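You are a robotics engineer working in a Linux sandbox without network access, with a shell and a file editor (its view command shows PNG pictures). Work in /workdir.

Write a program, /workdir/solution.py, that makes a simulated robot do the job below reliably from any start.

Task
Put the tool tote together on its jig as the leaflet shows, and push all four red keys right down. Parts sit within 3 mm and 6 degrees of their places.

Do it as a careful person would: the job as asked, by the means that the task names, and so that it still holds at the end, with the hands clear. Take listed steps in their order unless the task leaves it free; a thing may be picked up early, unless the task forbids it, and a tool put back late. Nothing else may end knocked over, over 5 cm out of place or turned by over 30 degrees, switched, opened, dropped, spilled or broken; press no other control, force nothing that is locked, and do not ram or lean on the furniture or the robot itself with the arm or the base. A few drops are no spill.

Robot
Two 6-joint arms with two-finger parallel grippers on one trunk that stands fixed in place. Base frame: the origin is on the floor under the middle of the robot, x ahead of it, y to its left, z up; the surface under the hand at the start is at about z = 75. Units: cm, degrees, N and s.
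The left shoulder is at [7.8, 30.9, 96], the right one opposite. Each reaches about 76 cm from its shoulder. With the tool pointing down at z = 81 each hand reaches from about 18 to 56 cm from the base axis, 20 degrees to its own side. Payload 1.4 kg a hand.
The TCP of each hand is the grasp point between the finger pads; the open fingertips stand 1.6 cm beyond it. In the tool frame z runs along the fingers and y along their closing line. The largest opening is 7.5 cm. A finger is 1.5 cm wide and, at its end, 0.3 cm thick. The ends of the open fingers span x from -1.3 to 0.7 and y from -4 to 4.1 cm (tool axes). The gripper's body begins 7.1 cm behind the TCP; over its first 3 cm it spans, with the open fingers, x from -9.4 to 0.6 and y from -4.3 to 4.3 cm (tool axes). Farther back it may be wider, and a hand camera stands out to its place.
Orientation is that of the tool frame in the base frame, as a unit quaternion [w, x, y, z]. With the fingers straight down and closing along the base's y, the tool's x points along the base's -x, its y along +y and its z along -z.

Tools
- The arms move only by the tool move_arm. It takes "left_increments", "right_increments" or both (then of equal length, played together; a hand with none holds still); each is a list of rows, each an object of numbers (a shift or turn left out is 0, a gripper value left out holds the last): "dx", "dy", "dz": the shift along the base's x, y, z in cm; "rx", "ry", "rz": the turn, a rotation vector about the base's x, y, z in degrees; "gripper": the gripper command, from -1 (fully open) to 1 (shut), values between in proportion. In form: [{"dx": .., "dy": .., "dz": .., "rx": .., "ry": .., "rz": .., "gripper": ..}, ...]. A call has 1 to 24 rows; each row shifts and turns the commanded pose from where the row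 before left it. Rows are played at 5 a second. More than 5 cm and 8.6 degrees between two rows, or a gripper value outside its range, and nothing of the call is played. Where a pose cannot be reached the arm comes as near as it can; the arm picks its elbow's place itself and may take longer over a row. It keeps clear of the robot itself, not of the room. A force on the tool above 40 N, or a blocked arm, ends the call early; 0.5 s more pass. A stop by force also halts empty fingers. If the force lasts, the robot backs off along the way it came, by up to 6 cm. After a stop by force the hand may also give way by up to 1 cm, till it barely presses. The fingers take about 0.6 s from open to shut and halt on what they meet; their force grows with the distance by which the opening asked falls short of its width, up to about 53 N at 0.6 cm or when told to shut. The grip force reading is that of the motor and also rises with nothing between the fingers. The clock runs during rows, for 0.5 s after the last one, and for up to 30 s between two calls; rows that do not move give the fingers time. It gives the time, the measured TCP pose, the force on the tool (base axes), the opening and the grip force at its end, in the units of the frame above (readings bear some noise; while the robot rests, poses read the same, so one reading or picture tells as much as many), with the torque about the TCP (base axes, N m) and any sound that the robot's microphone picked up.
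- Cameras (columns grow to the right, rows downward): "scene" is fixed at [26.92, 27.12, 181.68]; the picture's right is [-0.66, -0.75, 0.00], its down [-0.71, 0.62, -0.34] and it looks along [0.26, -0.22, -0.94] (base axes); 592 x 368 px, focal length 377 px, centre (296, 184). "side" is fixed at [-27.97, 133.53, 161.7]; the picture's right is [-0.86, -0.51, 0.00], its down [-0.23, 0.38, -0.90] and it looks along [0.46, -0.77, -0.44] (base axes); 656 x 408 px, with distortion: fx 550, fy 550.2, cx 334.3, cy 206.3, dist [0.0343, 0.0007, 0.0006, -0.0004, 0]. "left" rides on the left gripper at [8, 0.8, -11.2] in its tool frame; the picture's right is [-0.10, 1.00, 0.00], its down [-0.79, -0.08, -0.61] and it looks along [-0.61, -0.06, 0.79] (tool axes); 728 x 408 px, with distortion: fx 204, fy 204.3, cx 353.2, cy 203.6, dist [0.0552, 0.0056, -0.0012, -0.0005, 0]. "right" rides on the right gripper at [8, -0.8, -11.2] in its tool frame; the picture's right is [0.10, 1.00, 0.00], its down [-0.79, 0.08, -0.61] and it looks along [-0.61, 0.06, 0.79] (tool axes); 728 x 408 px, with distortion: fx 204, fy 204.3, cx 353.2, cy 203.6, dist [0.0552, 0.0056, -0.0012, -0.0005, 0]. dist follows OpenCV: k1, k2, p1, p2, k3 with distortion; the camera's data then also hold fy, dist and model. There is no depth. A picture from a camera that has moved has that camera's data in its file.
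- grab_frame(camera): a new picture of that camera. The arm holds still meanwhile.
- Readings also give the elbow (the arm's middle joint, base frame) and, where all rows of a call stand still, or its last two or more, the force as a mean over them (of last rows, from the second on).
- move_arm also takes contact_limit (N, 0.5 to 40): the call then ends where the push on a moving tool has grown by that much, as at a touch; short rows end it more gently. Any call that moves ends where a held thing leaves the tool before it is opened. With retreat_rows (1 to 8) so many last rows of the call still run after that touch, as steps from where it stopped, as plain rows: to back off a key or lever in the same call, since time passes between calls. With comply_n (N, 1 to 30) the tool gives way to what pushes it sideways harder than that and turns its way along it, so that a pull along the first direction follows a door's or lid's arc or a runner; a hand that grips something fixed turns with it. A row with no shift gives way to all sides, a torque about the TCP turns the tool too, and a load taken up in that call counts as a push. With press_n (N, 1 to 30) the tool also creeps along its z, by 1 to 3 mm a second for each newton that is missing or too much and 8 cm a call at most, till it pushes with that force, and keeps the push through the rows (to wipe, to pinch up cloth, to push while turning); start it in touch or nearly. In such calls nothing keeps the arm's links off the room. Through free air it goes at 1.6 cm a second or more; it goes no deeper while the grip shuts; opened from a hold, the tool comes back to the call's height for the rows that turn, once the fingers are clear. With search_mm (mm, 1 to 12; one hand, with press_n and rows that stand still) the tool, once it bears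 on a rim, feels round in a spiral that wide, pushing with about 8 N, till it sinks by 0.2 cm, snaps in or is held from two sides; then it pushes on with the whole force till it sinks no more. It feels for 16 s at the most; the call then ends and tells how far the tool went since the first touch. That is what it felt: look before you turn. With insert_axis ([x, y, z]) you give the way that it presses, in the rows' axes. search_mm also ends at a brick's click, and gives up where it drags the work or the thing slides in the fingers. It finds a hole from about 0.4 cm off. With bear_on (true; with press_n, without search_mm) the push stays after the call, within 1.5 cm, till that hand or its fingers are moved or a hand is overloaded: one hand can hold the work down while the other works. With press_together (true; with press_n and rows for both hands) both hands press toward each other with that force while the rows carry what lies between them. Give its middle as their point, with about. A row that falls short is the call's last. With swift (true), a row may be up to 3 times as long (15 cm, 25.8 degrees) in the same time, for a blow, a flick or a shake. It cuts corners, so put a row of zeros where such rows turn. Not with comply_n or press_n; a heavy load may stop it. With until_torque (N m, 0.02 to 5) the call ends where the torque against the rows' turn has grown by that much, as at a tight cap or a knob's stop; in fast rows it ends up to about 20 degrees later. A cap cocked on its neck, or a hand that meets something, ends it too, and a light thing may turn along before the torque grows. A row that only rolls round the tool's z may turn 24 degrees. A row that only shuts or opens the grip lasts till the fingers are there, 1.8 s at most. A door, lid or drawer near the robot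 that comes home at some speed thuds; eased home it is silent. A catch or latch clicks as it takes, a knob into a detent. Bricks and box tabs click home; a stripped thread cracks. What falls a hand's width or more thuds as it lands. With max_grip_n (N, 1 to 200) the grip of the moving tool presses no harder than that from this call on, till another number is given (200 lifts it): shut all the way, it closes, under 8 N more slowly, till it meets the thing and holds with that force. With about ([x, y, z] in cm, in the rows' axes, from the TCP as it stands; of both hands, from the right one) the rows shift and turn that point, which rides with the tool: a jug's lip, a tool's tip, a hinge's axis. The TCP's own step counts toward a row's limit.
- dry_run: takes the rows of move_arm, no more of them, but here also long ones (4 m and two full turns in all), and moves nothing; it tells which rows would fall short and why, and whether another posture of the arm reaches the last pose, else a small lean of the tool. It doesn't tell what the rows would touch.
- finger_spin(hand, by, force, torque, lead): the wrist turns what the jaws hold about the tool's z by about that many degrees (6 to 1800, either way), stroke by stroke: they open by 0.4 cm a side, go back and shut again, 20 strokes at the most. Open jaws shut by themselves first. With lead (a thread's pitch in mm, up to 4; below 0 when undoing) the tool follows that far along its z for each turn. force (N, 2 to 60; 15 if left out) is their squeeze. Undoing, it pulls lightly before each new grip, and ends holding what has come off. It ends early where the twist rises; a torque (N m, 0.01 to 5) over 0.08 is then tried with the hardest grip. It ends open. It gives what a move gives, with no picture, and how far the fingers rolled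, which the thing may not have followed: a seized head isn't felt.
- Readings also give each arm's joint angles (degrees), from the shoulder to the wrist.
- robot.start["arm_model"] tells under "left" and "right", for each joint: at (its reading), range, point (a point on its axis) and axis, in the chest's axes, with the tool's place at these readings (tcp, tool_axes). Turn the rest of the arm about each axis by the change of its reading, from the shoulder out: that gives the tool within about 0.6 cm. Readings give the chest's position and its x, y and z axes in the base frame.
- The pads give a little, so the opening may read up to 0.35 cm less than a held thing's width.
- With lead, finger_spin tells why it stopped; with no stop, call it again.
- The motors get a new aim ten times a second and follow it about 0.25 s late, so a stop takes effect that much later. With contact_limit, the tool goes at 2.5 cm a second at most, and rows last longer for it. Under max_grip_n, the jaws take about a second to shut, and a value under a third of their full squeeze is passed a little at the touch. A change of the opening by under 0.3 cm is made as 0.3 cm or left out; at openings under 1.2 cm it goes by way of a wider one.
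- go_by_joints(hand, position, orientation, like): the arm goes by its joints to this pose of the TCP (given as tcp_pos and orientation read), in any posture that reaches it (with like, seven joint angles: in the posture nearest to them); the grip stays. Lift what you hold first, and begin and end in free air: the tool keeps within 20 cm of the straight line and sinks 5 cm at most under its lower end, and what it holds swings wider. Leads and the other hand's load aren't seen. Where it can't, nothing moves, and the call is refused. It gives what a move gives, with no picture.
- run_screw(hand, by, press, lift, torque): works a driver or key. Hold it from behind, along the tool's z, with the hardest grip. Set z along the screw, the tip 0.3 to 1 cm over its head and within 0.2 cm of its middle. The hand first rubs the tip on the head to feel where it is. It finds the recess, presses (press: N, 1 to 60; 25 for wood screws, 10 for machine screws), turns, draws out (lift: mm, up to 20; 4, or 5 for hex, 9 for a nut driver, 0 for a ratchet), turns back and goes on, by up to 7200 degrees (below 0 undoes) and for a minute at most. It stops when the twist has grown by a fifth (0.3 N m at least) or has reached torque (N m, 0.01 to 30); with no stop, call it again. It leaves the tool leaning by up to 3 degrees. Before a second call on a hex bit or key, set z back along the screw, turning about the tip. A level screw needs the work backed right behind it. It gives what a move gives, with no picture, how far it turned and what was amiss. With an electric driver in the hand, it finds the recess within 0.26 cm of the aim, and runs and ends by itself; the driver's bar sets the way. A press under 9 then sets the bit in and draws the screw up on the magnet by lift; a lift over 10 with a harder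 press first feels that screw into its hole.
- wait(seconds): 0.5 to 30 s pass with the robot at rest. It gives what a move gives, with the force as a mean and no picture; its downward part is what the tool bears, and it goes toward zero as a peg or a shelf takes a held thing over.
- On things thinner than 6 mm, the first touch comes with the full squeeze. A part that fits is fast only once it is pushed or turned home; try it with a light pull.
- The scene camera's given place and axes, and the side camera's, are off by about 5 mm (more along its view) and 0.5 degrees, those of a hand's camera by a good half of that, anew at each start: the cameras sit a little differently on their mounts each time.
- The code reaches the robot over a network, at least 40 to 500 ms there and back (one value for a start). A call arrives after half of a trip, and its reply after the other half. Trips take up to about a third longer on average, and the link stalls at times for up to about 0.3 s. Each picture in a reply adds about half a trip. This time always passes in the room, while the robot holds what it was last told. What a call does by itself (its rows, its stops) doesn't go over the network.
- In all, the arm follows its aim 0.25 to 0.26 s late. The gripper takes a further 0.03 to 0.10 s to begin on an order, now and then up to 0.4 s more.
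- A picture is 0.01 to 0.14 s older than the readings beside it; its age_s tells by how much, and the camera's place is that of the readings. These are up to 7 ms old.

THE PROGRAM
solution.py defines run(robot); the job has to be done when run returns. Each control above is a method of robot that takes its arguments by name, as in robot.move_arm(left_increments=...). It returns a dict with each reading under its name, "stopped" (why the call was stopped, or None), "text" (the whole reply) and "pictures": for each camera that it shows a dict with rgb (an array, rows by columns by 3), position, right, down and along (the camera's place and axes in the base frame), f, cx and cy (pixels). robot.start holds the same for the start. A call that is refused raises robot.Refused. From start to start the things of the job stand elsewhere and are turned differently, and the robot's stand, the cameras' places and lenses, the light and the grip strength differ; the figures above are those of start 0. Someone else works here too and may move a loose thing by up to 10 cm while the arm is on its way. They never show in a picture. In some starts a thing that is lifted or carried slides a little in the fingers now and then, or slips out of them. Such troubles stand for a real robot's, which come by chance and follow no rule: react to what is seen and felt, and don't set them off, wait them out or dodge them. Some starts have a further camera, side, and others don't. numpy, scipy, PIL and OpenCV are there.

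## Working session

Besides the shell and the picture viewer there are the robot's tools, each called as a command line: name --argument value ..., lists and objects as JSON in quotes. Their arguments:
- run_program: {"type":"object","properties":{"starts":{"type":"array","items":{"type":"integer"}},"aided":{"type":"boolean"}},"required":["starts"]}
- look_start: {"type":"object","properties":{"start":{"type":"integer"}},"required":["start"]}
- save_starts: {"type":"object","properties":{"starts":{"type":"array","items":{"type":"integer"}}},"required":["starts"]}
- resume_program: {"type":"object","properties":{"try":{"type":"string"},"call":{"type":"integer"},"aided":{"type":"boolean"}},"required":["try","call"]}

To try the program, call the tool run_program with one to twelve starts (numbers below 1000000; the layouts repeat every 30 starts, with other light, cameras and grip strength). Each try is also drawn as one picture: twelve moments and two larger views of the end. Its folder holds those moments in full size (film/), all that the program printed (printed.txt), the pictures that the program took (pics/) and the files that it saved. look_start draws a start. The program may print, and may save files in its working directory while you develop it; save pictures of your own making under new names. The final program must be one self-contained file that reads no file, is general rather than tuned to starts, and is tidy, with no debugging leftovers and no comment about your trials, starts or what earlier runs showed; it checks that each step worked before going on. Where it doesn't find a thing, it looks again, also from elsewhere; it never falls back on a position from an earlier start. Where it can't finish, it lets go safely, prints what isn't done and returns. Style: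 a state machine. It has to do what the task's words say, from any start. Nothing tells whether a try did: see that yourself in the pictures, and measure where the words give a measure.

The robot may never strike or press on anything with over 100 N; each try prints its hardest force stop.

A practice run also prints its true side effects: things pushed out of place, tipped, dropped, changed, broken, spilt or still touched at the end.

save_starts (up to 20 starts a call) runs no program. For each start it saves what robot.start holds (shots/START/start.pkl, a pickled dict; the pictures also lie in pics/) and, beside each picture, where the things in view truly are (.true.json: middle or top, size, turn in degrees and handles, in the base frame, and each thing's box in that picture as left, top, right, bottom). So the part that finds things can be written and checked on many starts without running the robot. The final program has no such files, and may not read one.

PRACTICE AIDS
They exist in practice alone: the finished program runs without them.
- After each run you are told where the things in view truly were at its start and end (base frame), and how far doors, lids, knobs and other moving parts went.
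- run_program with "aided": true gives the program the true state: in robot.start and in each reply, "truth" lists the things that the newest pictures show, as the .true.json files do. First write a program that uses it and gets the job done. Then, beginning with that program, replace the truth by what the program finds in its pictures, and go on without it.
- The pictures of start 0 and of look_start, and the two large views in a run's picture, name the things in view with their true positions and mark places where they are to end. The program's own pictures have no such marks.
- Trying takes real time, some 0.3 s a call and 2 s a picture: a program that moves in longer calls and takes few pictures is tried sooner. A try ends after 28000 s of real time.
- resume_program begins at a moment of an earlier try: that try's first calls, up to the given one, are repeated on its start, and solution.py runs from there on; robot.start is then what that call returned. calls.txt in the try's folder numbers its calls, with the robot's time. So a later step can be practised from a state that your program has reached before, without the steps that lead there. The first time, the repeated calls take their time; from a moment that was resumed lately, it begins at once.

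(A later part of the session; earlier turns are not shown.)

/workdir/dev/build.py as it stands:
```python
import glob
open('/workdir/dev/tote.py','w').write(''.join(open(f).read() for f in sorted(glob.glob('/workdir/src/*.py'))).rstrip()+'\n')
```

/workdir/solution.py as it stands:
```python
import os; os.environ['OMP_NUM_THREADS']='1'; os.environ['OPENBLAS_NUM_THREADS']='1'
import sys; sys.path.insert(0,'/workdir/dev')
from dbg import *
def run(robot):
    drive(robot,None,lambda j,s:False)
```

```bash
cd /workdir; python dev/build.py && cp dev/tote.py solution.py && sync; wc solution.py; sed -n 1,500p solution.py
```

```text
  2317  14701 123420 solution.py
"""Puts the tool tote together on its jig, in the order of the leaflet.

The parts and the jig are modelled as solids. Every picture of a hand camera is matched against
these solids, which tells where the parts are and how far each arm is from its readings.
Lengths are in cm. Poses are 4 x 4 matrices in the jig's frame: the origin lies on the board under
the middle of the tote, x points away from the robot, y to its left and z up.
"""
import contextlib
import functools
import itertools
from typing import NamedTuple

import cv2
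import numpy as np
from scipy.optimize import least_squares
from scipy.spatial import cKDTree
from scipy.spatial.transform import Rotation

DEG = np.pi / 180
X, Y, Z = np.eye(3)


# ---------------------------------------------------------------- rigid motions

def pose(turn=np.eye(3), place=(0, 0, 0)):
    place = np.asarray(place, float)
    out = np.zeros(np.broadcast_shapes(turn.shape[:-2], place.shape[:-1]) + (4, 4))
    out[..., :3, :3], out[..., :3, 3], out[..., 3, 3] = turn, place, 1
    return out


def shift(*place):
    return pose(place=place if len(place) == 3 else place[0])


def spin(axis, angle):
    """Turn about the x, y or z axis by an angle, or by each of many angles."""
    i, j = {"x": (1, 2), "y": (2, 0), "z": (0, 1)}[axis]
    out = np.tile(np.eye(4), np.shape(angle) + (1, 1))
    out[..., i, i] = out[..., j, j] = np.cos(angle)
    out[..., j, i], out[..., i, j] = np.sin(angle), -np.sin(angle)
    return out


def inverse(frame):
    back = np.swapaxes(frame[..., :3, :3], -1, -2)
    return pose(back, -(back @ frame[..., :3, 3:])[..., 0])


def carry(frame, points):
    """Points given in a frame, or in each of many frames, as seen from outside it."""
    return points @ np.swapaxes(frame[..., :3, :3], -1, -2) + frame[..., None, :3, 3]


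def twist(step):
    """The motion that shifts by step[:3] and turns by the rotation vector step[3:]."""
    step = np.asarray(step, float)
    return pose(Rotation.from_rotvec(step[..., 3:]).as_matrix(), step[..., :3])


def apart(frame, reference):
    """Shift and rotation vector, in the outer axes, that take the reference to the frame."""
    turn = Rotation.from_matrix(frame[:3, :3] @ reference[:3, :3].T)
    return np.r_[frame[:3, 3] - reference[:3, 3], turn.as_rotvec()]


def between(start, end, shares):
    step = np.outer(shares, apart(end, start))
    return pose(twist(step)[:, :3, :3] @ start[:3, :3], start[:3, 3] + step[:, :3])


def adjoint(frame):
    """Turns a small motion in the frame's own axes into one about the outer origin."""
    turn = frame[:3, :3]
    return np.block([[turn, np.cross(frame[:3, 3], turn.T).T], [np.zeros((3, 3)), turn]])


def spread(shifts, turns):
    """Six standard deviations from shifts in cm and turns in degrees."""
    return np.r_[np.ones(3) * shifts, np.ones(3) * turns * DEG]


def tool_at(place, heading, lean, roll=0):
    """A tool that points down and leans its tips toward the heading; the camera trails."""
    return (shift(place) @ spin("z", heading * DEG) @ spin("y", (180 - lean) * DEG)
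            @ spin("z", roll * DEG))


# ---------------------------------------------------------------- solids

MIRROR_ONE = ((1, 1), (-1, 1))
MIRROR_BOTH = ((1, 1), (-1, 1), (1, -1), (-1, -1))


def box(x0, x1, y0, y1, z0, z1):
    """A convex solid, as rows of outward normal and distance."""
    limits = np.sort([[x0, x1], [y0, y1], [z0, z1]])
    return np.vstack([np.c_[-np.eye(3), -limits[:, 0]], np.c_[np.eye(3), limits[:, 1]]])


def bevel(solid, plane, start, end, mirrors=((1, 1),)):
    """Cuts off what lies beyond a line drawn in the plane of two axes."""
    axes = ["xyz".index(axis) for axis in plane]
    middle = corners(solid).mean(0)[axes]
    for mirror in mirrors:
        a, b = np.multiply(start, mirror), np.multiply(end, mirror)
        normal = np.array([b[1] - a[1], a[0] - b[0]]) / np.linalg.norm(b - a)
        normal *= np.sign(normal @ (a - middle))
        face = np.zeros(4)
        face[axes], face[3] = normal, normal @ a
        solid = np.vstack([solid, face])
    return solid


def corners(solid):
    triples = solid[np.array(list(itertools.combinations(range(len(solid)), 3)))]
    triples = triples[np.abs(np.linalg.det(triples[..., :3])) > 1e-6]
    points = np.linalg.solve(triples[..., :3], triples[..., 3:])[..., 0]
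    return np.unique(points[(points @ solid[:, :3].T <= solid[:, 3] + 1e-7).all(1)].round(8), axis=0)


def has_volume(solid):
    points = corners(solid)
    return len(points) > 3 and (solid[:, 3] - solid[:, :3] @ points.mean(0)).min() > 1e-3


def carve(solid, holes):
    """The convex pieces that remain of a solid once the holes are taken out of it."""
    pieces = [solid]
    for hole in holes:
        hit = [piece for piece in pieces if has_volume(np.vstack([piece, hole]))]
        pieces = [piece for piece in pieces if not any(piece is other for other in hit)]
        for piece, k in itertools.product(hit, range(len(hole))):
            rest = np.unique(np.vstack([piece, hole[:k], -hole[k]]), axis=0)
            if has_volume(rest):
                touching = np.abs(corners(rest) @ rest[:, :3].T - rest[:, 3]) < 1e-6
                pieces.append(rest[touching.sum(0) >= 3])
    return pieces


class Shape:
    """A union of convex pieces, with points along its real edges."""

    def __init__(self, pieces, material, pitch=0.25):
        self.material = material
        most = max(map(len, pieces))
        self.faces = np.array([np.resize(piece, (most, 4)) for piece in pieces])
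        self.corners = [corners(piece) for piece in pieces]
        self.low, self.high = np.vstack(self.corners).min(0), np.vstack(self.corners).max(0)
        self.points, self.tangents, self.lengths = self.trace_edges(pieces, pitch)
        feet = self.points - (self.points * self.tangents).sum(1, keepdims=True) * self.tangents
        self.lines = np.unique(np.c_[feet, np.abs(self.tangents)].round(3) + 0.0, axis=0, return_inverse=True)[1]
        cells = np.floor(self.points / 0.8)
        self.outline = self.points[np.unique(cells, axis=0, return_index=True)[1]]

    def trace_edges(self, pieces, pitch):
        rows = []
        for piece, points in zip(pieces, self.corners):
            on_face = np.abs(points @ piece[:, :3].T - piece[:, 3]) < 1e-6
            for i, j in itertools.combinations(range(len(piece)), 2):
                ends = points[on_face[:, i] & on_face[:, j]]
                length = np.linalg.norm(ends[-1] - ends[0]) if len(ends) == 2 else 0
                if length > 0.1:
                    count = max(1, round(length / pitch))
                    tangent = (ends[1] - ends[0]) / length
                    rows += [np.r_[ends[0] + (k + 0.5) * length / count * tangent, tangent,
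                                   piece[i, :3], length / count] for k in range(count)]
        points, tangents, normals, lengths = np.split(np.array(rows), [3, 6, 9], axis=1)
        angles = (np.arange(72)[:, None, None] + 0.5) * 5 * DEG
        rings = points + 0.01 * (normals * np.cos(angles) + np.cross(tangents, normals) * np.sin(angles))
        filled = (self.distance(rings.reshape(-1, 3)) < 0).reshape(72, -1).sum(0)
        real = (np.abs(filled - 36) > 1) & (filled < 70)
        for i, j in sorted(cKDTree(points).query_pairs(0.6 * pitch)):
            in_line = np.linalg.norm(np.cross(points[i] - points[j], tangents[i])) < 1e-4
            if real[i] and in_line and abs(tangents[i] @ tangents[j]) > 0.999:
                real[j] = False
        return points[real], tangents[real], lengths[real, 0]

    def distance(self, points):
        """Below zero inside; outside it never overstates the gap."""
        return np.min([(points @ faces[:, :3].T - faces[:, 3]).max(1) for faces in self.faces], axis=0)

    def cast(self, origins, rays):
        """How far along each ray the shape is met, and the normal of the face there."""
        reach, normals = np.full(len(rays), np.inf), np.zeros((len(rays), 3))
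        origins = np.broadcast_to(origins, rays.shape)
        with np.errstate(divide="ignore", invalid="ignore"):
            a, b = (self.low - origins) / rays, (self.high - origins) / rays
            k = np.flatnonzero(np.maximum(np.minimum(a, b).max(1), 0) <= np.maximum(a, b).min(1))
            if not len(k):
                return reach, normals
            flat, size = self.faces.reshape(-1, 4), (len(k), *self.faces.shape[:2])
            rate = (rays[k] @ flat[:, :3].T).reshape(size)
            meet = (flat[:, 3] - origins[k] @ flat[:, :3].T).reshape(size) / rate
        entries = np.where(rate < 0, meet, -np.inf)
        entry, leave = entries.max(2), np.where(rate >= 0, meet, np.inf).min(2)
        entry[~((entry <= leave) & (entry > 0))] = np.inf
        each, piece = np.arange(len(k)), entry.argmin(1)
        reach[k] = entry[each, piece]
        normals[k] = self.faces[piece, entries[each, piece].argmax(1), :3]
        return reach, normals


# ---------------------------------------------------------------- the kit, the jig and the hand

TABLE_HEIGHT = 75.0
BOARD_THICKNESS = 1.1
FLOOR = 3.8
END_Y, SIDE_X, DIVIDER_Y, KEY_Y, HANDLE_Z = 10.7, 5.0, 3.5, 12.1, 12.2
KEY_NECK = 0.2
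BOARD_MIDDLE, BOARD_REACH = np.array([-2.5, 0]), np.array([17.5, 46])
RACK, POCKETS = (-10.0, 26.5), (-7.2, -2.4, 2.4, 7.2)


def bottom_shape():
    tenons = bevel(box(-2, 2, -15, 15, 2.4, FLOOR), "xy", (1.78, 15), (2, 14.7), MIRROR_BOTH)
    tenons = bevel(tenons, "yz", (15, 3.6), (14.7, FLOOR), MIRROR_ONE)
    tenons = bevel(tenons, "yz", (15, 2.6), (14.7, 2.4), MIRROR_ONE)
    holes = [box(-0.53, 0.53, 11.3 * s, 12.9 * s, 0, 9) for s in (1, -1)]
    cleats = [box(-4.7, 4.7, 6.15 * s, 7.2 * s, 1.5, 2.4) for s in (1, -1)]
    return Shape(carve(tenons, [box(-9, 9, -10, 10, 0, 9)] + holes)
                 + [box(-5.5, 5.5, -10, 10, 2.4, FLOOR)] + cleats, "pine")


def end_shape():
    """Stands on its origin, with its grooves toward -y."""
    panel = bevel(box(-6.6, 6.6, -0.7, 0.7, 0, 14.6), "xz", (2.6, 14.6), (6.6, 9), MIRROR_ONE)
    grooves = [box(4.46 * s, 5.54 * s, -2, -0.2, 3.75, 20) for s in (1, -1)]
    holes = [box(-3.6, 3.6, -2, 2, -1, 1), box(-2.05, 2.05, -2, 2, 2.35, 3.85),
             box(-1.15, 1.15, -2, 2, 11.35, 13.05)]
    return Shape(carve(panel, grooves + holes), "cherry")


def side_shape():
    """Stands on its origin, with its grooves toward -y."""
    plank = bevel(box(-10.45, 10.45, -0.5, 0.5, 0, 5), "xz", (10.25, 0), (10.45, 0.3), MIRROR_ONE)
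    return Shape(carve(plank, [box(3.06 * s, 3.94 * s, -2, -0.1, -1, 9) for s in (1, -1)]), "pine")


def divider_shape():
    plate = bevel(box(-4.85, 4.85, -0.4, 0.4, 0, 4.8), "xz", (4.65, 0), (4.85, 0.3), MIRROR_ONE)
    return Shape([bevel(plate, "xz", (4.7, 4.8), (4.85, 4.55), MIRROR_ONE)], "beech")


def handle_shape():
    bar = bevel(box(-15, 15, -1.1, 1.1, -0.8, 0.8), "xy", (15, 0.85), (14.55, 1.1), MIRROR_BOTH)
    bar = bevel(bar, "xz", (15, 0.57), (14.55, 0.8), MIRROR_BOTH)
    return Shape(carve(bar, [box(11.3 * s, 12.9 * s, -0.53, 0.53, -2, 2) for s in (1, -1)]), "walnut")


def key_shape():
    """The head is up and broad along x."""
    shank = box(-0.5, 0.5, -0.69, 0.69, -2.6, KEY_NECK)
    shank = bevel(shank, "xz", (0.2, -2.6), (0.5, -1.4), MIRROR_ONE)
    shank = bevel(shank, "yz", (0.38, -2.6), (0.69, -1.4), MIRROR_ONE)
    head = bevel(box(-1.1, 1.1, -0.7, 0.7, KEY_NECK, 2.6), "yz", (0.44, 2.6), (0.7, 2.34), MIRROR_ONE)
    return Shape([shank, bevel(head, "xz", (0.84, 2.6), (1.1, 2.34), MIRROR_ONE)], "red", pitch=0.15)


def holder_shape(inner, outer, slot, width, height):
    return Shape([box(inner * a, outer * a, slot * b, width * b, 0, height) for a, b in MIRROR_BOTH],
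                 "pine")


def jig_shapes():
    """Name, shape and place of everything that is fixed to the board."""
    fences = [box(5.6 * s, 6.6 * s, -4, 4, 0, 3.3) for s in (1, -1)]
    pockets = [box(-0.58, 0.58, y - 0.78, y + 0.78, -1, 9) for y in POCKETS]
    for_end = holder_shape(4.2, 6.2, 0.75, 1.25, 1.4)
    for_side = holder_shape(7.0, 8.2, 0.55, 1.05, 1.0)
    for_divider = holder_shape(2.9, 4.1, 0.45, 0.95, 1.0)
    return [("board", Shape([box(-20, 15, -46, 46, -BOARD_THICKNESS, 0)], "blue", 0.6), (0, 0)),
            ("label", Shape([box(11, 14.1, -10, 10, 0, 0.02)], "white"), (0, 0)),
            ("block", Shape([box(-5.5, 5.5, -6, 6, 0, 2.4)] + fences, "beech"), (0, 0)),
            ("rack", Shape(carve(box(-1.3, 1.3, -9, 9, 0, 3), pockets), "pine"), RACK),
            ("holder", for_end, (5, 22.2)), ("holder", for_end, (5, -22.2)),
            ("holder", for_side, (0, -30)), ("holder", for_side, (0, -36)),
            ("holder", for_divider, (5, 29)), ("holder", for_divider, (5, 34.5))]


def finger_shape():
    """The finger on the tool's +y side, with its pad at y = 0."""
    tip = bevel(box(-2.72, 0.75, 0, 0.62, -1.48, 1.38), "xz", (-0.8, 1.38), (-2.72, -1.48))
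    root = bevel(box(-6, 0.75, 0, 2.65, -6.3, -1.48), "xz", (-2.72, -1.48), (-3.74, -3))
    return Shape([bevel(tip, "yz", (0.24, 1.38), (0.62, -1.48)), bevel(root, "yz", (0.62, -1.48), (1.68, -4))], "black")


def carriage_shape():
    """The broad root of that finger."""
    return Shape([box(-9.4, 0.8, 0, 2.75, -6.8, -5.1)], "black", 2.0)


def palm_shape():
    return Shape([box(-9.4, 0.7, -4.4, 4.4, -14, -6.7)], "black", 2.0)


def wrist_shape():
    """The gripper's motor, and the camera with its strut."""
    return Shape([box(-8, -0.8, -3.6, 3.6, -23, -14), box(1, 10.2, -2.4, 2.4, -14.6, -10.2)], "black", 4.0)


def limb_shape():
    return Shape([box(-4.5, 4.5, -4.5, 4.5, -4, 29)], "black", 8.0)


@functools.cache
def drum_points():
    """Points on the motor that stands out from the wrist, in the frame of its joint."""
    return np.array([(x, radius * np.cos(angle), radius * np.sin(angle)) for angle in np.arange(14) * np.pi / 7
                     for x, radius in ((-10.2, 1.5), (-10.2, 3.1), (-8.8, 3.1), (-7.4, 3.1), (-6, 3.1))])


@functools.lru_cache(maxsize=32)
def hand_points(opening):
    """Points on the fingers, the palm, the motor and the camera, in the tool's frame."""
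    points = []
    for z, far, thickness in ((1.6, -0.4, 0.3), (1.1, -0.75, 0.4), (0.6, -1.1, 0.55), (0, -1.5, 0.7),
                              (-0.8, -2.1, 0.9), (-1.6, -2.8, 1.1), (-2.4, -3.5, 1.35),
                              (-3.2, -4.2, 1.65), (-4, -5.1, 2), (-4.6, -6, 2.3),
                              (-5.1, -9.7, 2.75), (-6.2, -9.7, 2.75), (-7, -9.7, 2.75)):
        across = np.array([opening / 2, opening / 2 + thickness])
        points += itertools.product(np.linspace(far, 0.8, int(0.8 - far) + 2), np.r_[across, -across], [z])
    for x, y, z in itertools.product(np.linspace(-9.4, 0.6, 9), np.linspace(-4.3, 4.3, 9), (-6.2, -7.6, -9)):
        if z > -7 or abs(y) > 4.2 or abs(x + 4.4) > 4.9:
            points.append((x, y, z))
    for angle, z in itertools.product(np.arange(12) * 30 * DEG, np.arange(-10, -20, -1.5)):
        points.append((2.9 * np.cos(angle) - 4.4, 2.9 * np.sin(angle), z))
    strut = np.linspace((-1.5, 0, -13), (8.5, 0, -12.2), 9)
    camera = np.array(list(itertools.product((-1.4, 0, 1.4), (-2.1, -0.7, 0.7, 2.1), (-2.8, -1.4, 0))))
    plug = np.linspace((-9.4, -1.2, -10.6), (-9.4, 1.2, -10.6), 3)
    return np.vstack([points, plug, strut + Y, strut - Y, carry(shift(8, 0, -11.2) @ spin("y", -37.6 * DEG), camera)])


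# ---------------------------------------------------------------- pictures

# Log red over green, log green over blue, and log brightness of each material.
TONES = dict(blue=(-0.10, 0.0, -0.35), pine=(0.10, 0.27, 0.1), cherry=(0.40, 0.37, -0.35),
             red=(0.62, 0.28, -0.45), walnut=(0.20, 0.20, -0.6), white=(0.02, 0.08, 0.5),
             beech=(0.19, 0.36, -0.15), black=(0.0, 0.04, -1.0))
# Range of hue in degrees, and range of saturation.
COLOURS = dict(red=(8, 34, 0.36, 2), cherry=(35, 54, 0.39, 0.9), walnut=(33, 57, 0.12, 0.39),
               pine=(57, 90, 0.15, 0.38), beech=(54, 72, 0.33, 0.7))
TO_TONE = np.array([[1, 0, 1 / 3], [-1, 1, 1 / 3], [0, -1, 1 / 3]], np.float32)
TONE_WEIGHTS = np.array([2.0, 2.0, 1.0])


def sample(image, pixels):
    flat = pixels.reshape(-1, 2).astype(np.float32)
    grid = np.resize(flat, (len(flat) // 1024 + 1, 1024, 2))
    values = cv2.remap(image, grid[..., 0], grid[..., 1], cv2.INTER_LINEAR, borderMode=cv2.BORDER_REPLICATE)
    return values.reshape(-1, *image.shape[2:])[:len(flat)].reshape(pixels.shape[:-1] + image.shape[2:])


def cast(solids, origin, rays):
    """Distance to the first of the (shape, pose) solids on each ray, its index and its normal."""
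    reach, which, normals = np.full(len(rays), np.inf), np.full(len(rays), -1), np.zeros((len(rays), 3))
    for i, (shape, frame) in enumerate(solids):
        turn = frame[:3, :3]
        met, faces = shape.cast((origin - frame[:3, 3]) @ turn, rays @ turn)
        nearer = met < reach
        reach[nearer], which[nearer], normals[nearer] = met[nearer], i, faces[nearer] @ turn.T
    return reach, which, normals


class Lens:
    """How a camera at a pose maps points to pixels."""

    def __init__(self, picture):
        self.size = np.array(picture["rgb"].shape[1::-1])
        self.focal = np.array([picture["f"], picture.get("fy", picture["f"])])
        self.centre = np.array([picture["cx"], picture["cy"]]) - 0.5
        self.distortion = picture.get("dist", (0, 0, 0, 0, 0))
        axes = np.array([picture["right"], picture["down"], picture["along"]]).T
        self.pose = pose(Rotation.from_matrix(axes).as_matrix(), picture["position"])

    def distort(self, flat):
        k1, k2, p1, p2, k3 = self.distortion
        a, b = flat[..., 0], flat[..., 1]
        r = a * a + b * b
        gain = 1 + r * (k1 + r * (k2 + r * k3))
        return np.stack([a * gain + 2 * p1 * a * b + p2 * (r + 2 * a * a),
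                         b * gain + 2 * p2 * a * b + p1 * (r + 2 * b * b)], -1)

    def project(self, points, camera=None):
        """Pixels of points; what lies behind the camera falls far outside the picture."""
        local = carry(inverse(self.pose if camera is None else camera), points)
        flat = np.where(local[..., 2:] > 0.5, local[..., :2] / np.maximum(local[..., 2:], 0.5), 9)
        return self.distort(np.clip(flat, -9, 9)) * self.focal + self.centre

    def rays(self, pixels):
        wanted = (pixels - self.centre) / self.focal
        flat = wanted.copy()
        for _ in range(12):
            flat += 0.7 * (wanted - self.distort(flat))
        rays = np.c_[flat, np.ones(len(flat))] @ self.pose[:3, :3].T
        return rays / np.linalg.norm(rays, axis=1, keepdims=True)

    def contains(self, pixels, margin=2):
        return ((pixels > margin) & (pixels < self.size - 1 - margin)).all(-1)

    def grid(self, stride):
        return np.stack(np.meshgrid(*[np.arange(0.0, n, stride) for n in self.size]), -1)


class View(Lens):
    """One picture, and how well the model agrees with it: as a whole, and for each body."""

    def __init__(self, picture):
        super().__init__(picture)
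        self.smooth = cv2.GaussianBlur(picture["rgb"].astype(np.float32) + 12, (0, 0), 0.6)
        self.tone = np.log(self.smooth) @ TO_TONE
        self.glare = (picture["rgb"] > 248).sum(2).astype(np.float32)
        self.tint, self.fit, self.shares = np.zeros(2), 0.0, {}

    def looks_like(self, material):
        """Where the picture has a material's colour; glare takes the red out of it first."""
        first, second = (self.tone[..., k] - self.tint[k] for k in (0, 1))
        first = np.where((self.glare > 0) & (first > 0.21), np.maximum(first, TONES[material][0]), first)
        hue, saturation = np.arctan2(second, first) / DEG, np.hypot(first, second)
        hue_from, hue_to, palest, deepest = COLOURS[material]
        return (hue > hue_from) & (hue < hue_to) & (saturation > palest) & (saturation < deepest)

    def gradient(self, points, normals):
        """Pixels that each point's image moves along its normal per cm that the point moves."""
        moved = self.project(points + 0.01 * np.eye(3)[:, None]) - self.project(points)
        return 100 * (moved * normals).sum(2).T

    def edges(self, solids, wanted):
        """Visible edge points, about 3 pixels apart: solid, index, place, pixel and normal."""
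        found = []
        for i in wanted:
            shape, frame = solids[i]
            points = carry(frame, shape.points)
            pixels = self.project(points)
            along = 100 * (self.project(carry(frame, shape.points + 0.01 * shape.tangents)) - pixels)
            scale = np.linalg.norm(along, axis=1)
            share = np.minimum(scale * shape.lengths / 3, 1) * self.contains(pixels)
            k = np.flatnonzero(np.diff(np.floor(np.cumsum(share)), prepend=0) > 0)
            found.append((np.full(len(k), i), k, points[k], pixels[k], along[k, ::-1] * (-1, 1) / scale[k, None]))
        found = [np.concatenate(column) for column in zip(*found)]
        sight = found[2] - self.pose[:3, 3]
        far = np.linalg.norm(sight, axis=1)
        clear = cast(solids, self.pose[:3, 3], sight / far[:, None])[0] > far - 0.03
        return [column[clear] for column in found]

    def expected_step(self, solids, pixels, normals):
        """The model's change of tone across each edge; whether it knows both sides, and
        1 or -1 where the edge leads off or onto the black hand."""
        both = np.vstack([pixels - 1.2 * normals, pixels + 1.2 * normals])
        _, which, faces = cast(solids, self.pose[:3, 3], self.rays(both))
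        tones = np.array([TONES[shape.material] for shape, _ in solids])[which]
        black = ((which >= 0) & (tones[:, 2] == TONES["black"][2])).reshape(2, -1)
        tones[:, 2] += 0.45 * (faces[:, 2] - 1)
        tones, known = tones.reshape(2, -1, 3), (which >= 0).reshape(2, -1).all(0)
        return (tones[1] - tones[0]) * TONE_WEIGHTS, known, black[0] * 1 - black[1]

    def find_edges(self, solids, pixels, normals, reach, blind):
        """Offsets and strengths of the three likeliest real edges along each normal."""
        per_pixel = 1 if reach > 6 else 2
        offsets = np.arange(-(reach + 1) * per_pixel, (reach + 1) * per_pixel + 1) / per_pixel
        line = pixels[:, None] + offsets[:, None] * normals[:, None]
        aside = 1.5 * normals[:, None, ::-1] * (1, -1)
        profile = sum(sample(self.smooth, line + k * aside) for k in (-1, 0, 1)) / 3
        inner, span = slice(per_pixel, -per_pixel), 2 * per_pixel
        level = cv2.GaussianBlur(profile, (0, 1), 3 * per_pixel)[:, inner]
        step = (profile[:, span:] - profile[:, :-span]) / level @ TO_TONE * TONE_WEIGHTS
        expected, known, lighter = self.expected_step(solids, pixels, normals)
        hue = np.linalg.norm(expected[:, :2], axis=1)
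        agreeing = np.maximum(np.einsum("nsk,nk->ns", step[..., :2], expected[:, :2] / (hue[:, None] + 1e-6)), 0)
        coloured = np.minimum(np.hypot(agreeing, step[..., 2]), 2.5 * agreeing)
        shaded = np.where(np.abs(expected[:, 2:]) > 0.25, step[..., 2] * np.sign(expected[:, 2:]), np.abs(step[..., 2]))
        shaded = np.maximum(shaded - 0.5 * np.linalg.norm(step[..., :2], axis=2), 0)
        score = np.where(known[:, None], np.where(hue[:, None] > 0.15, coloured, shaded), np.linalg.norm(step, axis=2))
        score = np.where(lighter[:, None], np.maximum(step[..., 2] * lighter[:, None], 0), score)
        score *= (sample(blind, line[:, inner]) < 0.01) | (sample(blind, pixels) > 1.5)[:, None]
        a, b, c = score[:, :-2], score[:, 1:-1], score[:, 2:]
        peak = (b > a) & (b >= c) & (b > 0.05) & (a > 0) & (c > 0)
        places = offsets[inner][1:-1] + peak * 0.5 * (a - c) / np.minimum(a - 2 * b + c, -1e-9) / per_pixel
        best = np.argsort(-b * peak, axis=1)[:, :3]
        plain = (~known | (hue > 0.15) | (np.abs(expected[:, 2]) > 0.25)) & (sample(self.glare, line).min(1) < 2)
        return np.take_along_axis(places, best, 1), np.take_along_axis(b * peak, best, 1), plain

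    def blind_spot(self, solids):
        """2 where the given solids cover the picture, 1 in a rim around that, else 0."""
        cover = np.zeros(self.size[::-1], np.uint8)
        for shape, frame in solids:
            for points in shape.corners:
                pairs = (points[:, None] + points).reshape(-1, 3) / 2
                pixels = self.project(carry(frame, pairs))
                pixels = pixels[(np.abs(pixels) < 2000).all(1)]
                if len(pixels) > 2:
                    cv2.fillConvexPoly(cover, cv2.convexHull(pixels.round().astype(np.int32)), 1)
        kernel = np.ones((5, 5), np.uint8)
        return (cv2.dilate(cover, kernel) + cv2.erode(cover, kernel)).astype(np.float32)


# ---------------------------------------------------------------- one arm

OPEN = 7.5
JOINT_AXES = "zyyyxz"
```

```bash
cd /workdir; sed -n 500,930p solution.py
```

```text
JOINT_AXES = "zyyyxz"
FRICTION_LAG = np.array([0.12, 0.22, 0.22, 0.2, 0.2, 0.2]) * DEG
STIFFNESS = np.array([80, 80, 80, 10, 10, 10]) * 100.0
LIMIT_MARGIN = 4 * DEG
LEAST_BEND = 15 * DEG
EASY_MARGIN = np.array([4, 4, 17, 6, 4, 4]) * DEG
# How the joints turn to draw the wrist straight toward the shoulder.
DRAW_IN = np.array([0, -0.5, 1, -0.5, 0, 0])


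class Setback(Exception):
    """A step did not go as planned."""


def eased(count):
    shares = np.arange(1, count + 1) / count
    return shares * shares * (3 - 2 * shares)


def rows_for(frames, pace):
    """Rows needed for a path, at about so many cm (and twice as many degrees) a row."""
    steps = np.array([apart(b, a) for a, b in zip(frames, frames[1:])])
    effort = np.maximum(np.linalg.norm(steps[:, :3], axis=1), np.linalg.norm(steps[:, 3:], axis=1) / DEG / 2)
    return int(effort.max() * len(steps) / pace) + 1


class Arm:
    """Kinematics, the errors of the readings as far as they are known, and motion."""

    # Base, fingers and camera mount; then per joint its offset, sag, play and passing error.
    DOUBT = np.r_[spread((1.5, 1.5, 0.8), 1.2), spread(0.3, 1.5), spread(0.3, 0.35),
                  np.repeat((1.0, 0.6, 0.08, 0.1), 6) * DEG]

    def __init__(self, robot, name, base, first):
        self.robot, self.name, self.base = robot, name, base
        self.block = np.arange(first, first + len(self.DOUBT))
        self.sign = 1 if name == "left" else -1
        self.other, self.held, self.width = None, None, 0.0
        self.fingers, self.errors = np.eye(4), np.zeros((4, 6))
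        self.side, self.bias = np.zeros(6), np.zeros(6)
        self.travelled, self.tint = 0.0, np.zeros(2)
        self.angles = self.measure_links(robot.start)
        self.take(robot.start)
        self.aim = self.angles.copy()
        self.lens = Lens(robot.start["pictures"][name])
        self.mount = inverse(self.reading) @ self.lens.pose

    def read_pose(self, reply):
        turn = Rotation.from_quat(reply[self.name + "_orientation"], scalar_first=True)
        return pose(turn.as_matrix(), reply[self.name + "_tcp_pos"])

    def measure_links(self, start):
        """Takes the links and limits from the robot's own model, and returns the present joint angles."""
        model, used = start["arm_model"][self.name], [0, 1, 3, 4, 5, 6]
        points = np.array(model["point"])[used] + start["chest position"]
        axes, tool = np.array(model["axis"])[used], self.read_pose(start)
        along = np.linalg.lstsq(np.c_[axes[4], -axes[5]], points[5] - points[4], rcond=None)[0]
        wrist = points[5] + along[1] * axes[5]
        self.wrist = carry(inverse(tool), wrist[None])[0]
        lengths = np.linalg.norm(np.diff([*points[1:4], wrist], axis=0), axis=1)
        self.links = np.array([points[0], (np.hypot(*(points[1] - points[0])[:2]), 0, (points[1] - points[0])[2]),
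                               *np.outer(lengths, Z), (0, 0, 0)])
        angles = self.solve(tool)
        senses = np.sign((self.joint_lines(angles)[1] * axes).sum(1))
        room = (np.array(model["range"])[used] - np.array(model["at"])[used, None]) * DEG
        self.lowest, self.highest = np.sort(angles[:, None] + senses[:, None] * room).T
        self.lowest, self.highest = self.lowest + LIMIT_MARGIN, self.highest - LIMIT_MARGIN
        self.lowest[2] = LEAST_BEND
        return angles

    def chain(self, angles):
        frames = [np.eye(4)]
        for k, (link, axis) in enumerate(zip(self.links, JOINT_AXES)):
            frames.append(frames[-1] @ shift(link) @ spin(axis, angles[..., k]))
        return np.stack(frames[1:], -3)

    def flange(self, angles):
        return self.chain(angles)[..., 5, :, :] @ shift(-self.wrist)

    def joint_lines(self, angles):
        frames = self.chain(angles)
        axes = [frames[..., k, :3, "xyz".index(axis)] for k, axis in enumerate(JOINT_AXES)]
        return frames[..., :3, 3], np.stack(axes, -2)

    def solve(self, tool):
        """Joint angles for tool poses in the base frame; out of reach the elbow is straight."""
        turn = tool[..., :3, :3]
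        wrist = tool[..., :3, 3] + turn @ self.wrist - self.links[0]
        upper, fore, hand = self.links[2:5, 2]
        swing = np.arctan2(wrist[..., 1], wrist[..., 0])
        turn = spin("z", -swing)[..., :3, :3] @ turn
        pitch = np.pi - np.arctan2(turn[..., 0, 2], -turn[..., 2, 2])
        rest = spin("y", -pitch)[..., :3, :3] @ turn
        out = np.hypot(wrist[..., 0], wrist[..., 1]) - hand * np.sin(pitch) - self.links[1, 0]
        up = wrist[..., 2] - hand * np.cos(pitch) - self.links[1, 2]
        bend = np.arccos(np.clip((out ** 2 + up ** 2 - upper ** 2 - fore ** 2) / (2 * upper * fore), -1, 1))
        lift = np.arctan2(out, up) - np.arctan2(fore * np.sin(bend), upper + fore * np.cos(bend))
        return np.stack([swing, lift, bend, pitch - lift - bend, np.arctan2(-rest[..., 1, 2], rest[..., 2, 2]),
                         np.arctan2(-rest[..., 0, 1], rest[..., 0, 0])], -1)

    def error_terms(self, angles, side):
        """What each kind of joint error is multiplied by in this posture."""
        points, axes = self.joint_lines(angles)
        masses = np.concatenate([points[..., 2:5, :], carry(self.flange(angles), np.array([[-3, 0, -9]]))], -2)
        weights = np.array([1.0, 0.9, 0.5, 0.8]) * (np.arange(6)[:, None] < np.array([2, 3, 4, 6]))
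        levers = (weights[..., None] * (masses[..., None, :, :] - points[..., None, :])).sum(-2)
        load = (np.cross(Z, levers) * axes).sum(-1) / (1, 50, 50, 10, 10, 10)
        return np.stack(np.broadcast_arrays(1.0, load, -side, 1.0), -2)

    def error(self, angles, side):
        return (self.error_terms(angles, side) * self.errors).sum(-2)

    def place(self, angles):
        """Where the fingers truly are at these readings."""
        return self.base @ self.flange(angles + self.error(angles, self.side)) @ self.fingers

    def angles_for(self, tool):
        true = self.solve(inverse(self.base) @ tool @ inverse(self.fingers))
        return true - self.error(true - self.error(true, self.side), self.side)

    def room(self, angles):
        """How far the tightest joint stays inside its limits, in degrees."""
        return np.minimum(angles - self.lowest, self.highest - angles).min(-1) / DEG

    def eased_in(self, angles, ends):
        """Postures kept well inside the limits, where the arm is steadier, unless the given ends lie farther out."""
        lowest, highest = np.minimum(self.lowest + EASY_MARGIN, ends.min(0)), np.maximum(self.highest - EASY_MARGIN, ends.max(0))
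        return np.clip(angles + np.maximum(lowest[2] - angles[:, 2:3], 0) * DRAW_IN, lowest, highest)

    def refresh(self):
        self.pose = self.place(self.angles)

    @property
    def camera(self):
        return self.pose @ self.mount

    def link(self, size, camera=False):
        """How the fingers, or the camera, move with each of the unknowns."""
        points, axes = self.joint_lines(self.angles + self.error(self.angles, self.side))
        joints = adjoint(self.base) @ np.c_[np.cross(points, axes), axes].T
        out = np.zeros((6, size))
        out[:, self.block] = np.hstack([np.eye(6), adjoint(self.pose), adjoint(self.camera) * camera,
                                        *(joints * term for term in self.error_terms(self.angles, self.side))])
        return out

    def correct(self, step):
        step = step[self.block].reshape(-1, 6)
        self.base = twist(step[0]) @ self.base
        self.fingers, self.mount = self.fingers @ twist(step[1]), self.mount @ twist(step[2])
        self.errors = self.errors + step[3:]
        self.refresh()

    def take(self, reply):
        self.reading = self.read_pose(reply)
        before, self.angles = self.angles, self.solve(self.reading)
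        self.travelled += np.abs(self.angles - before).max()
        self.opening = reply[self.name + "_width"]
        self.force = np.array(reply[self.name + "_force"])
        self.refresh()

    def play(self, rows):
        """Returns why not all the rows were played, if so."""
        for first in range(0, len(rows), 24):
            reply = self.robot.move_arm(**{self.name + "_increments": rows[first:first + 24]})
            self.take(reply)
            self.other.take(reply)
            if reply["stopped"] or "out of reach" in reply["text"]:
                self.aim = self.angles.copy()
                return reply["stopped"] or "out of reach"
        return None

    def give(self, angles, force, spot):
        """How far the soft joints give when the hand exerts a force at a spot in the tool's frame."""
        points, axes = self.joint_lines(angles)
        levers = carry(self.flange(angles), np.array([spot])) - points
        return np.cross(axes, levers) @ (force @ self.base[:3, :3]) / STIFFNESS

    def rows(self, aims, most=(4.8, 8.4)):
        """The rows that take the command through joint angles, none longer than so many cm and degrees."""
        frames, rows = self.flange(np.vstack([self.aim, aims])), []
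        for start, end in zip(frames, frames[1:]):
            step = apart(end, start) / spread(1, 1)
            count = int((np.linalg.norm(step.reshape(2, 3), axis=1) / most).max()) + 1
            rows += [dict(zip(("dx", "dy", "dz", "rx", "ry", "rz"), (step / count).tolist())) for _ in range(count)]
        return rows

    def follow(self, path, touching=False, opening=None, lead=0.0):
        """Runs through joint angles, one a row, making up for the friction and play of the joints."""
        sides, side = [], self.side
        for step in np.diff([self.angles, *path], axis=0):
            side = np.clip(side + step / (0.12 * DEG), -1, 1)
            sides.append(side)
        if self.held:
            middle = carry(self.held.local, self.held.shape.outline).mean(0)
            lead = lead + self.give(path, KINDS[self.held.name].weight * Z, middle)
        aims = path + lead + self.bias + FRICTION_LAG * sides + self.errors[2] * (sides - self.side)
        rows = self.rows(aims)
        if opening is not None:
            rows[0]["gripper"] = 1 - 2 * opening / OPEN
        self.aim, self.side = aims[-1], side
        reason = self.play(rows)
        if reason and (self.held or "left the tool" not in reason):
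            raise Setback(f"the {self.name} arm was stopped: {reason}")
        if reason:
            self.follow(path[np.abs(path - self.angles).sum(1).argmin():], touching, opening)
        elif not touching and np.linalg.norm(self.miss(self.place(path[-1]))[:3]) > 2:
            self.ease_off()
            raise Setback(f"something holds the {self.name} arm back")
        elif not touching:
            lag = (aims - lead)[-1] - self.angles - FRICTION_LAG * self.side
            self.bias = np.clip(self.bias + 0.6 * np.clip(lag - self.bias, -DEG, DEG), -2 * DEG, 2 * DEG)

    def ease_off(self):
        """Takes the command back to where the arm is, so that it presses on nothing."""
        self.follow(self.angles[None], touching=True)

    def sweep(self, path, pace=2.6, opening=None):
        """Runs smoothly along evenly spaced joint angles."""
        steps = eased(rows_for(self.flange(path), pace)) * (len(path) - 1)
        self.follow(np.transpose([np.interp(steps, range(len(path)), joint) for joint in path.T]), opening=opening)

    def slide(self, goal, pace=1.2, touching=False):
        """Moves the fingers along a straight line."""
        count = rows_for([self.pose, goal], pace)
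        path = self.angles_for(between(self.pose, goal, eased(count)))
        if self.room(path[-1]) < -3:
            raise Setback(f"the {self.name} arm cannot reach that far")
        self.follow(path, touching)

    def miss(self, goal, spot=(0, 0, 0)):
        """How far a spot in the tool's frame is from where the goal would put it, and the turn left."""
        return apart(goal @ shift(spot), self.pose @ shift(spot))

    def settle(self, goal, shifts, turns=0.6, spot=(0, 0, 0), tries=5):
        """Corrects the pose until it is within the tolerances; returns whether it is."""
        for _ in range(tries):
            if (np.abs(self.miss(goal, spot)) < spread(shifts, turns)).all():
                return True
            self.slide(goal)
        return (np.abs(self.miss(goal, spot)) < spread(shifts, turns)).all()

    def parked(self):
        return np.array([45 * self.sign, 0, 78, 92, 0, 25 * self.sign]) * DEG

    def grip(self, opening):
        self.play([{"gripper": max(1 - 2 * opening / OPEN, -1)}])


# ---------------------------------------------------------------- what the leaflet asks for

CONTACT = shift(0.15, 0, 1.0)
SAME, HALF_TURN, QUARTER_TURN = np.eye(4), spin("z", np.pi), spin("z", np.pi / 2)
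OVERTURN = spin("x", np.pi)


def centre_of(part):
    return part.pose @ shift((part.shape.low + part.shape.high) / 2)


def hold_at(spot, heading, lean, roll=0):
    """The tool whose pads meet at a spot."""
    return tool_at(spot, heading, lean, roll) @ inverse(CONTACT)


def lying(height, axis="x", angle=0):
    return shift(0, 0, height) @ spin(axis, angle * DEG)


def holds_from_above(rest, spots, headings, leans=(0, 15, 30), skews=((0, 0),)):
    """Holds on a part that lies on the board, with the fingertips just clear of the board.

    A skew turns the fingers off the part's axes: about the vertical, and to the side."""
    return tuple(inverse(rest) @ shift(*spot, 0.2 + 0.6 * (np.cos(lean * DEG) + abs(np.sin(lean * DEG))) + 0.022 * abs(tilt))
                 @ spin("z", (heading + turn) * DEG) @ spin("x", tilt * DEG) @ hold_at((0, 0, 0), 0, lean)
                 for turn, tilt in skews for spot in spots for lean in leans for heading in headings)


def gripped_axis(hold):
    return np.abs(hold[:3, 1]).argmax()


def squared(hold):
    """The hold once the pads have centred and squared the part between them."""
    pads, axis = hold @ CONTACT, gripped_axis(hold)
    turn = Rotation.align_vectors(np.eye(3)[axis] * np.sign(pads[axis, 1]), pads[:3, 1])[0].as_matrix()
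    return pose(turn @ pads[:3, :3], pads[:3, 3] * (np.arange(3) != axis)) @ inverse(CONTACT)


class Kind(NamedTuple):
    """Weight, the turns that leave such a part the same, the ways in which it can lie on the board
    with the likeliest first, and holds that serve to move it about."""
    weight: float
    turns: tuple
    rests: tuple
    lifts: tuple = ()


KEY_FLAT, KEY_ON_EDGE = lying(0.7, "x", 90), lying(1.1, "y", 90)
ANY_LEAN = (0, 15, 30, 42, -12, -24)
TURNED = ((20, 0), (-20, 0))
SKEWED = ((0, 0), *TURNED, *itertools.product((0, 20, -20), (14, -14)))
# Across the head, from end to end and across the shank; askew for a key that lies close to something.
KEY_LIFTS = (holds_from_above(KEY_FLAT, [(0, -1.3)], (90, -90), ANY_LEAN)
             + holds_from_above(lying(0.4, "y", 90), [(1.3, 0)], (0, 180), ANY_LEAN)
             + holds_from_above(KEY_FLAT, [(0, 0)], (0, 180), ANY_LEAN)
             + holds_from_above(KEY_ON_EDGE, [(0, 0)], (90, -90), ANY_LEAN)
             + holds_from_above(KEY_FLAT, [(0, -2.1), (0, 1.2)], (90, -90), ANY_LEAN, SKEWED)
             + holds_from_above(KEY_FLAT, [(0, 0)], (0, 180), ANY_LEAN, TURNED)
             + holds_from_above(lying(0.4, "y", 90), [(2.0, 0)], (0, 180), ANY_LEAN, SKEWED)
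             + holds_from_above(lying(0.7, "y", 90), [(-1.2, 0)], (0, 180), ANY_LEAN, SKEWED))
KINDS = dict(
    end=Kind(1.2, (SAME,), (lying(0.7, "x", 90), lying(0.7, "x", -90), SAME)),
    side=Kind(0.5, (SAME,), (lying(0.5, "x", 90), lying(0.5, "x", -90), SAME)),
    divider=Kind(0.2, (SAME, HALF_TURN), (lying(0.4, "x", 90), SAME)),
    handle=Kind(0.6, (SAME, HALF_TURN, OVERTURN, OVERTURN @ HALF_TURN), (lying(0.8), lying(1.1, "x", 90)),
                holds_from_above(lying(0.8), [(0, 0), (-4, 0), (-8, 0)], (0, 180))
                + holds_from_above(lying(0.4, "x", 90), [(0, 0), (-4, 0)], (0, 180))),
    key=Kind(0.05, (SAME, HALF_TURN), (KEY_FLAT, KEY_ON_EDGE), KEY_LIFTS))

HANDLE_END_HOLDS = [inverse(QUARTER_TURN) @ hold_at((0, 13.8, 0.1), -90, lean) for lean in (35, 28, 42, 20, 13)]


class Fit(NamedTuple):
    """How far short of its place a part is once its hosts guide it, how far it can then be off its line,
    and how loosely it sits in the end."""
    entry: float
    play: float
    slack: np.ndarray


FITS = dict(end=Fit(4.2, 0.7, spread((0.05, 0.15, 0.01), (0.4, 0.1, 1.0))),
            key=Fit(1.8, 0.6, spread((0.04, 0.08, 0.3), (1.5, 0.5, 1.0))),
            side=Fit(7.3, 0.38, spread((0.06, 0.1, 0.12), (0.5, 0.8, 0.3))),
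            divider=Fit(4.2, 0.45, spread((0.08, 0.08, 0.12), (0.8, 0.5, 0.8))),
            handle=Fit(24.5, 1.0, spread((0.06, 0.2, 0.04), (0.2, 1.0, 0.3))))


class Slot:
    """The place of one part in the tote: which hand fits it, by what way and with which holds,
    and the spots of the parts already there that take it."""

    def __init__(self, label, kind, sign, goal, way, tools, hosts):
        self.label, self.kind, self.sign, self.nominal, self.hosts = label, kind, sign, goal, hosts
        self.offsets = np.array(way, float)
        self.holds = [inverse(goal) @ tool for tool in tools]
        self.part, self.setbacks, self.relays = None, 0, 0

    @property
    def goal(self):
        """Where the part belongs, given where its hosts truly are."""
        spots = np.array([spot for _, spot in self.hosts], float)
        moves = np.array([carry(host.part.pose @ inverse(host.nominal), spot[None])[0] - spot
                          for (host, _), spot in zip(self.hosts, spots)])
        span = spots[-1] - spots[0]
        turn = np.cross(span, moves[-1] - moves[0]) / (span @ span + 1e-9)
        step = np.r_[moves.mean(0) * (1, 1, self.kind in ("key", "handle")), turn * (self.kind == "handle", 0, 1)]
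        return shift(spots.mean(0)) @ twist(step) @ shift(-spots.mean(0)) @ self.nominal

    @property
    def way(self):
        return shift(self.offsets) @ self.goal

    @property
    def inward(self):
        return -np.sign(self.offsets[-2]) * np.eye(3)[np.abs(self.offsets[-2]).argmax()]

    def short_by(self, part):
        """How far a part still has to slide in."""
        return (self.goal - part.pose)[:3, 3] @ self.inward

    def astray(self, part):
        """Above 1 if a part is farther off the line into its place than it could be in there."""
        offset = apart(self.goal, part.pose)
        return max(np.abs(offset[:3] * (self.inward == 0)).max() / FITS[self.kind].play, np.linalg.norm(offset[3:]) / (12 * DEG))

    def is_near(self, part):
        return self.astray(part) < 4 and -1 < self.short_by(part) < FITS[self.kind].entry + 5

    def has_taken(self, part):
        return self.astray(part) < 1 and -1 < self.short_by(part) < FITS[self.kind].entry + 0.25

    def seats(self, part):
        """Where else on its way in a part that was left there may have come to rest."""
        depths = np.unique(np.maximum(self.short_by(part) + np.array([-99, -1.2, -0.6, 0, 0.6, 1.2]), 0))
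        return shift(np.outer(-depths, self.inward)) @ self.goal

    def is_met(self):
        """Whether the part sits in its place."""
        offset = apart(self.goal @ inverse(self.part.pose) @ centre_of(self.part), centre_of(self.part))
        return offset[:3] @ self.inward < 0.22 and np.linalg.norm(offset[:3]) < 0.6 and np.linalg.norm(offset[3:]) < 6 * DEG


def leaflet():
    """The slots in the order of the leaflet; sign is 1 for the left hand and -1 for the right."""
    names = {1: "left", -1: "right"}
    bottom = Slot("bottom", "bottom", 1, SAME, [], [], [])

    def end(s):
        return Slot(f"{names[s]} end", "end", s, shift(0, s * END_Y, 0) @ (SAME if s > 0 else HALF_TURN),
                    [(0, 5.6 * s, 2.4), (0, 5.4 * s, 0), (0, 0, 0)],
                    [hold_at((-0.8, s * END_Y, 9), 0, lean) for lean in (35, 45, 25)], [(bottom, (0, 14 * s, 3))])

    def key(s, host, level):
        return Slot(f"{names[s]} key of the {host.label}", "key", s, shift(0, s * KEY_Y, level - KEY_NECK),
                    [(0, 0.4 * s, 4.2), (0, 0, 0)],
                    [hold_at((0, s * (KEY_Y + 0.3), level + 1.3), -90 * s, lean, 180) for lean in (45, 40, 50)],
                    [(host, (0, s * KEY_Y, level))])

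    def side(name, s, y, grips):
        return Slot(f"{name} side", "side", -1, shift(s * SIDE_X, 0, FLOOR) @ spin("z", -s * np.pi / 2),
                    [(0, 0, 9), (0, 0, 4.6), (0, 0, 0)], [hold_at((s * SIDE_X, y, FLOOR + z), 90, lean) for z, lean in grips],
                    [(host, (s * SIDE_X, 10.5 * host.sign, 10)) for host in ends])

    def divider(s):
        return Slot(f"{names[s]} divider", "divider", 1, shift(0, s * DIVIDER_Y, FLOOR), [(0, 0, 6), (0, 0, 0)],
                    [hold_at((x, s * DIVIDER_Y, FLOOR + z), 0, lean)
                     for x, z, lean in ((0, 3.6, 40), (0, 3.6, 48), (-1.2, 3.9, 55), (-2, 4.0, 55), (-1.6, 4.1, 62))],
                    [(host, (0.98 * host.nominal[0, 3], s * DIVIDER_Y, 8.8)) for host in sides])

    ends = [end(1), end(-1)]
    sides = [side("far", 1, 0, ((3.7, 60), (3.7, 58), (4.2, 66))), side("near", -1, -1, ((3.7, 32), (3.7, 40), (3.7, 50)))]
    handle = Slot("handle", "handle", 1, shift(0, 0, HANDLE_Z) @ QUARTER_TURN, [(0, 28.6, 0), (0, 12, 0)],
                  [hold_at((0, 2.4, HANDLE_Z + 0.2), -90, lean) for lean in (30, 22, 38, 15)],
                  [(host, (0, END_Y * host.sign, HANDLE_Z)) for host in ends])
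    return [bottom, *ends, key(1, bottom, FLOOR), key(-1, bottom, FLOOR), *sides, divider(-1), divider(1),
            handle, key(1, handle, HANDLE_Z + 0.8), key(-1, handle, HANDLE_Z + 0.8)]

# ---------------------------------------------------------------- what is known about the scene

# Pixels by which a whole straight edge may seem to lie off its place.
LINE_ERROR = 0.3
```

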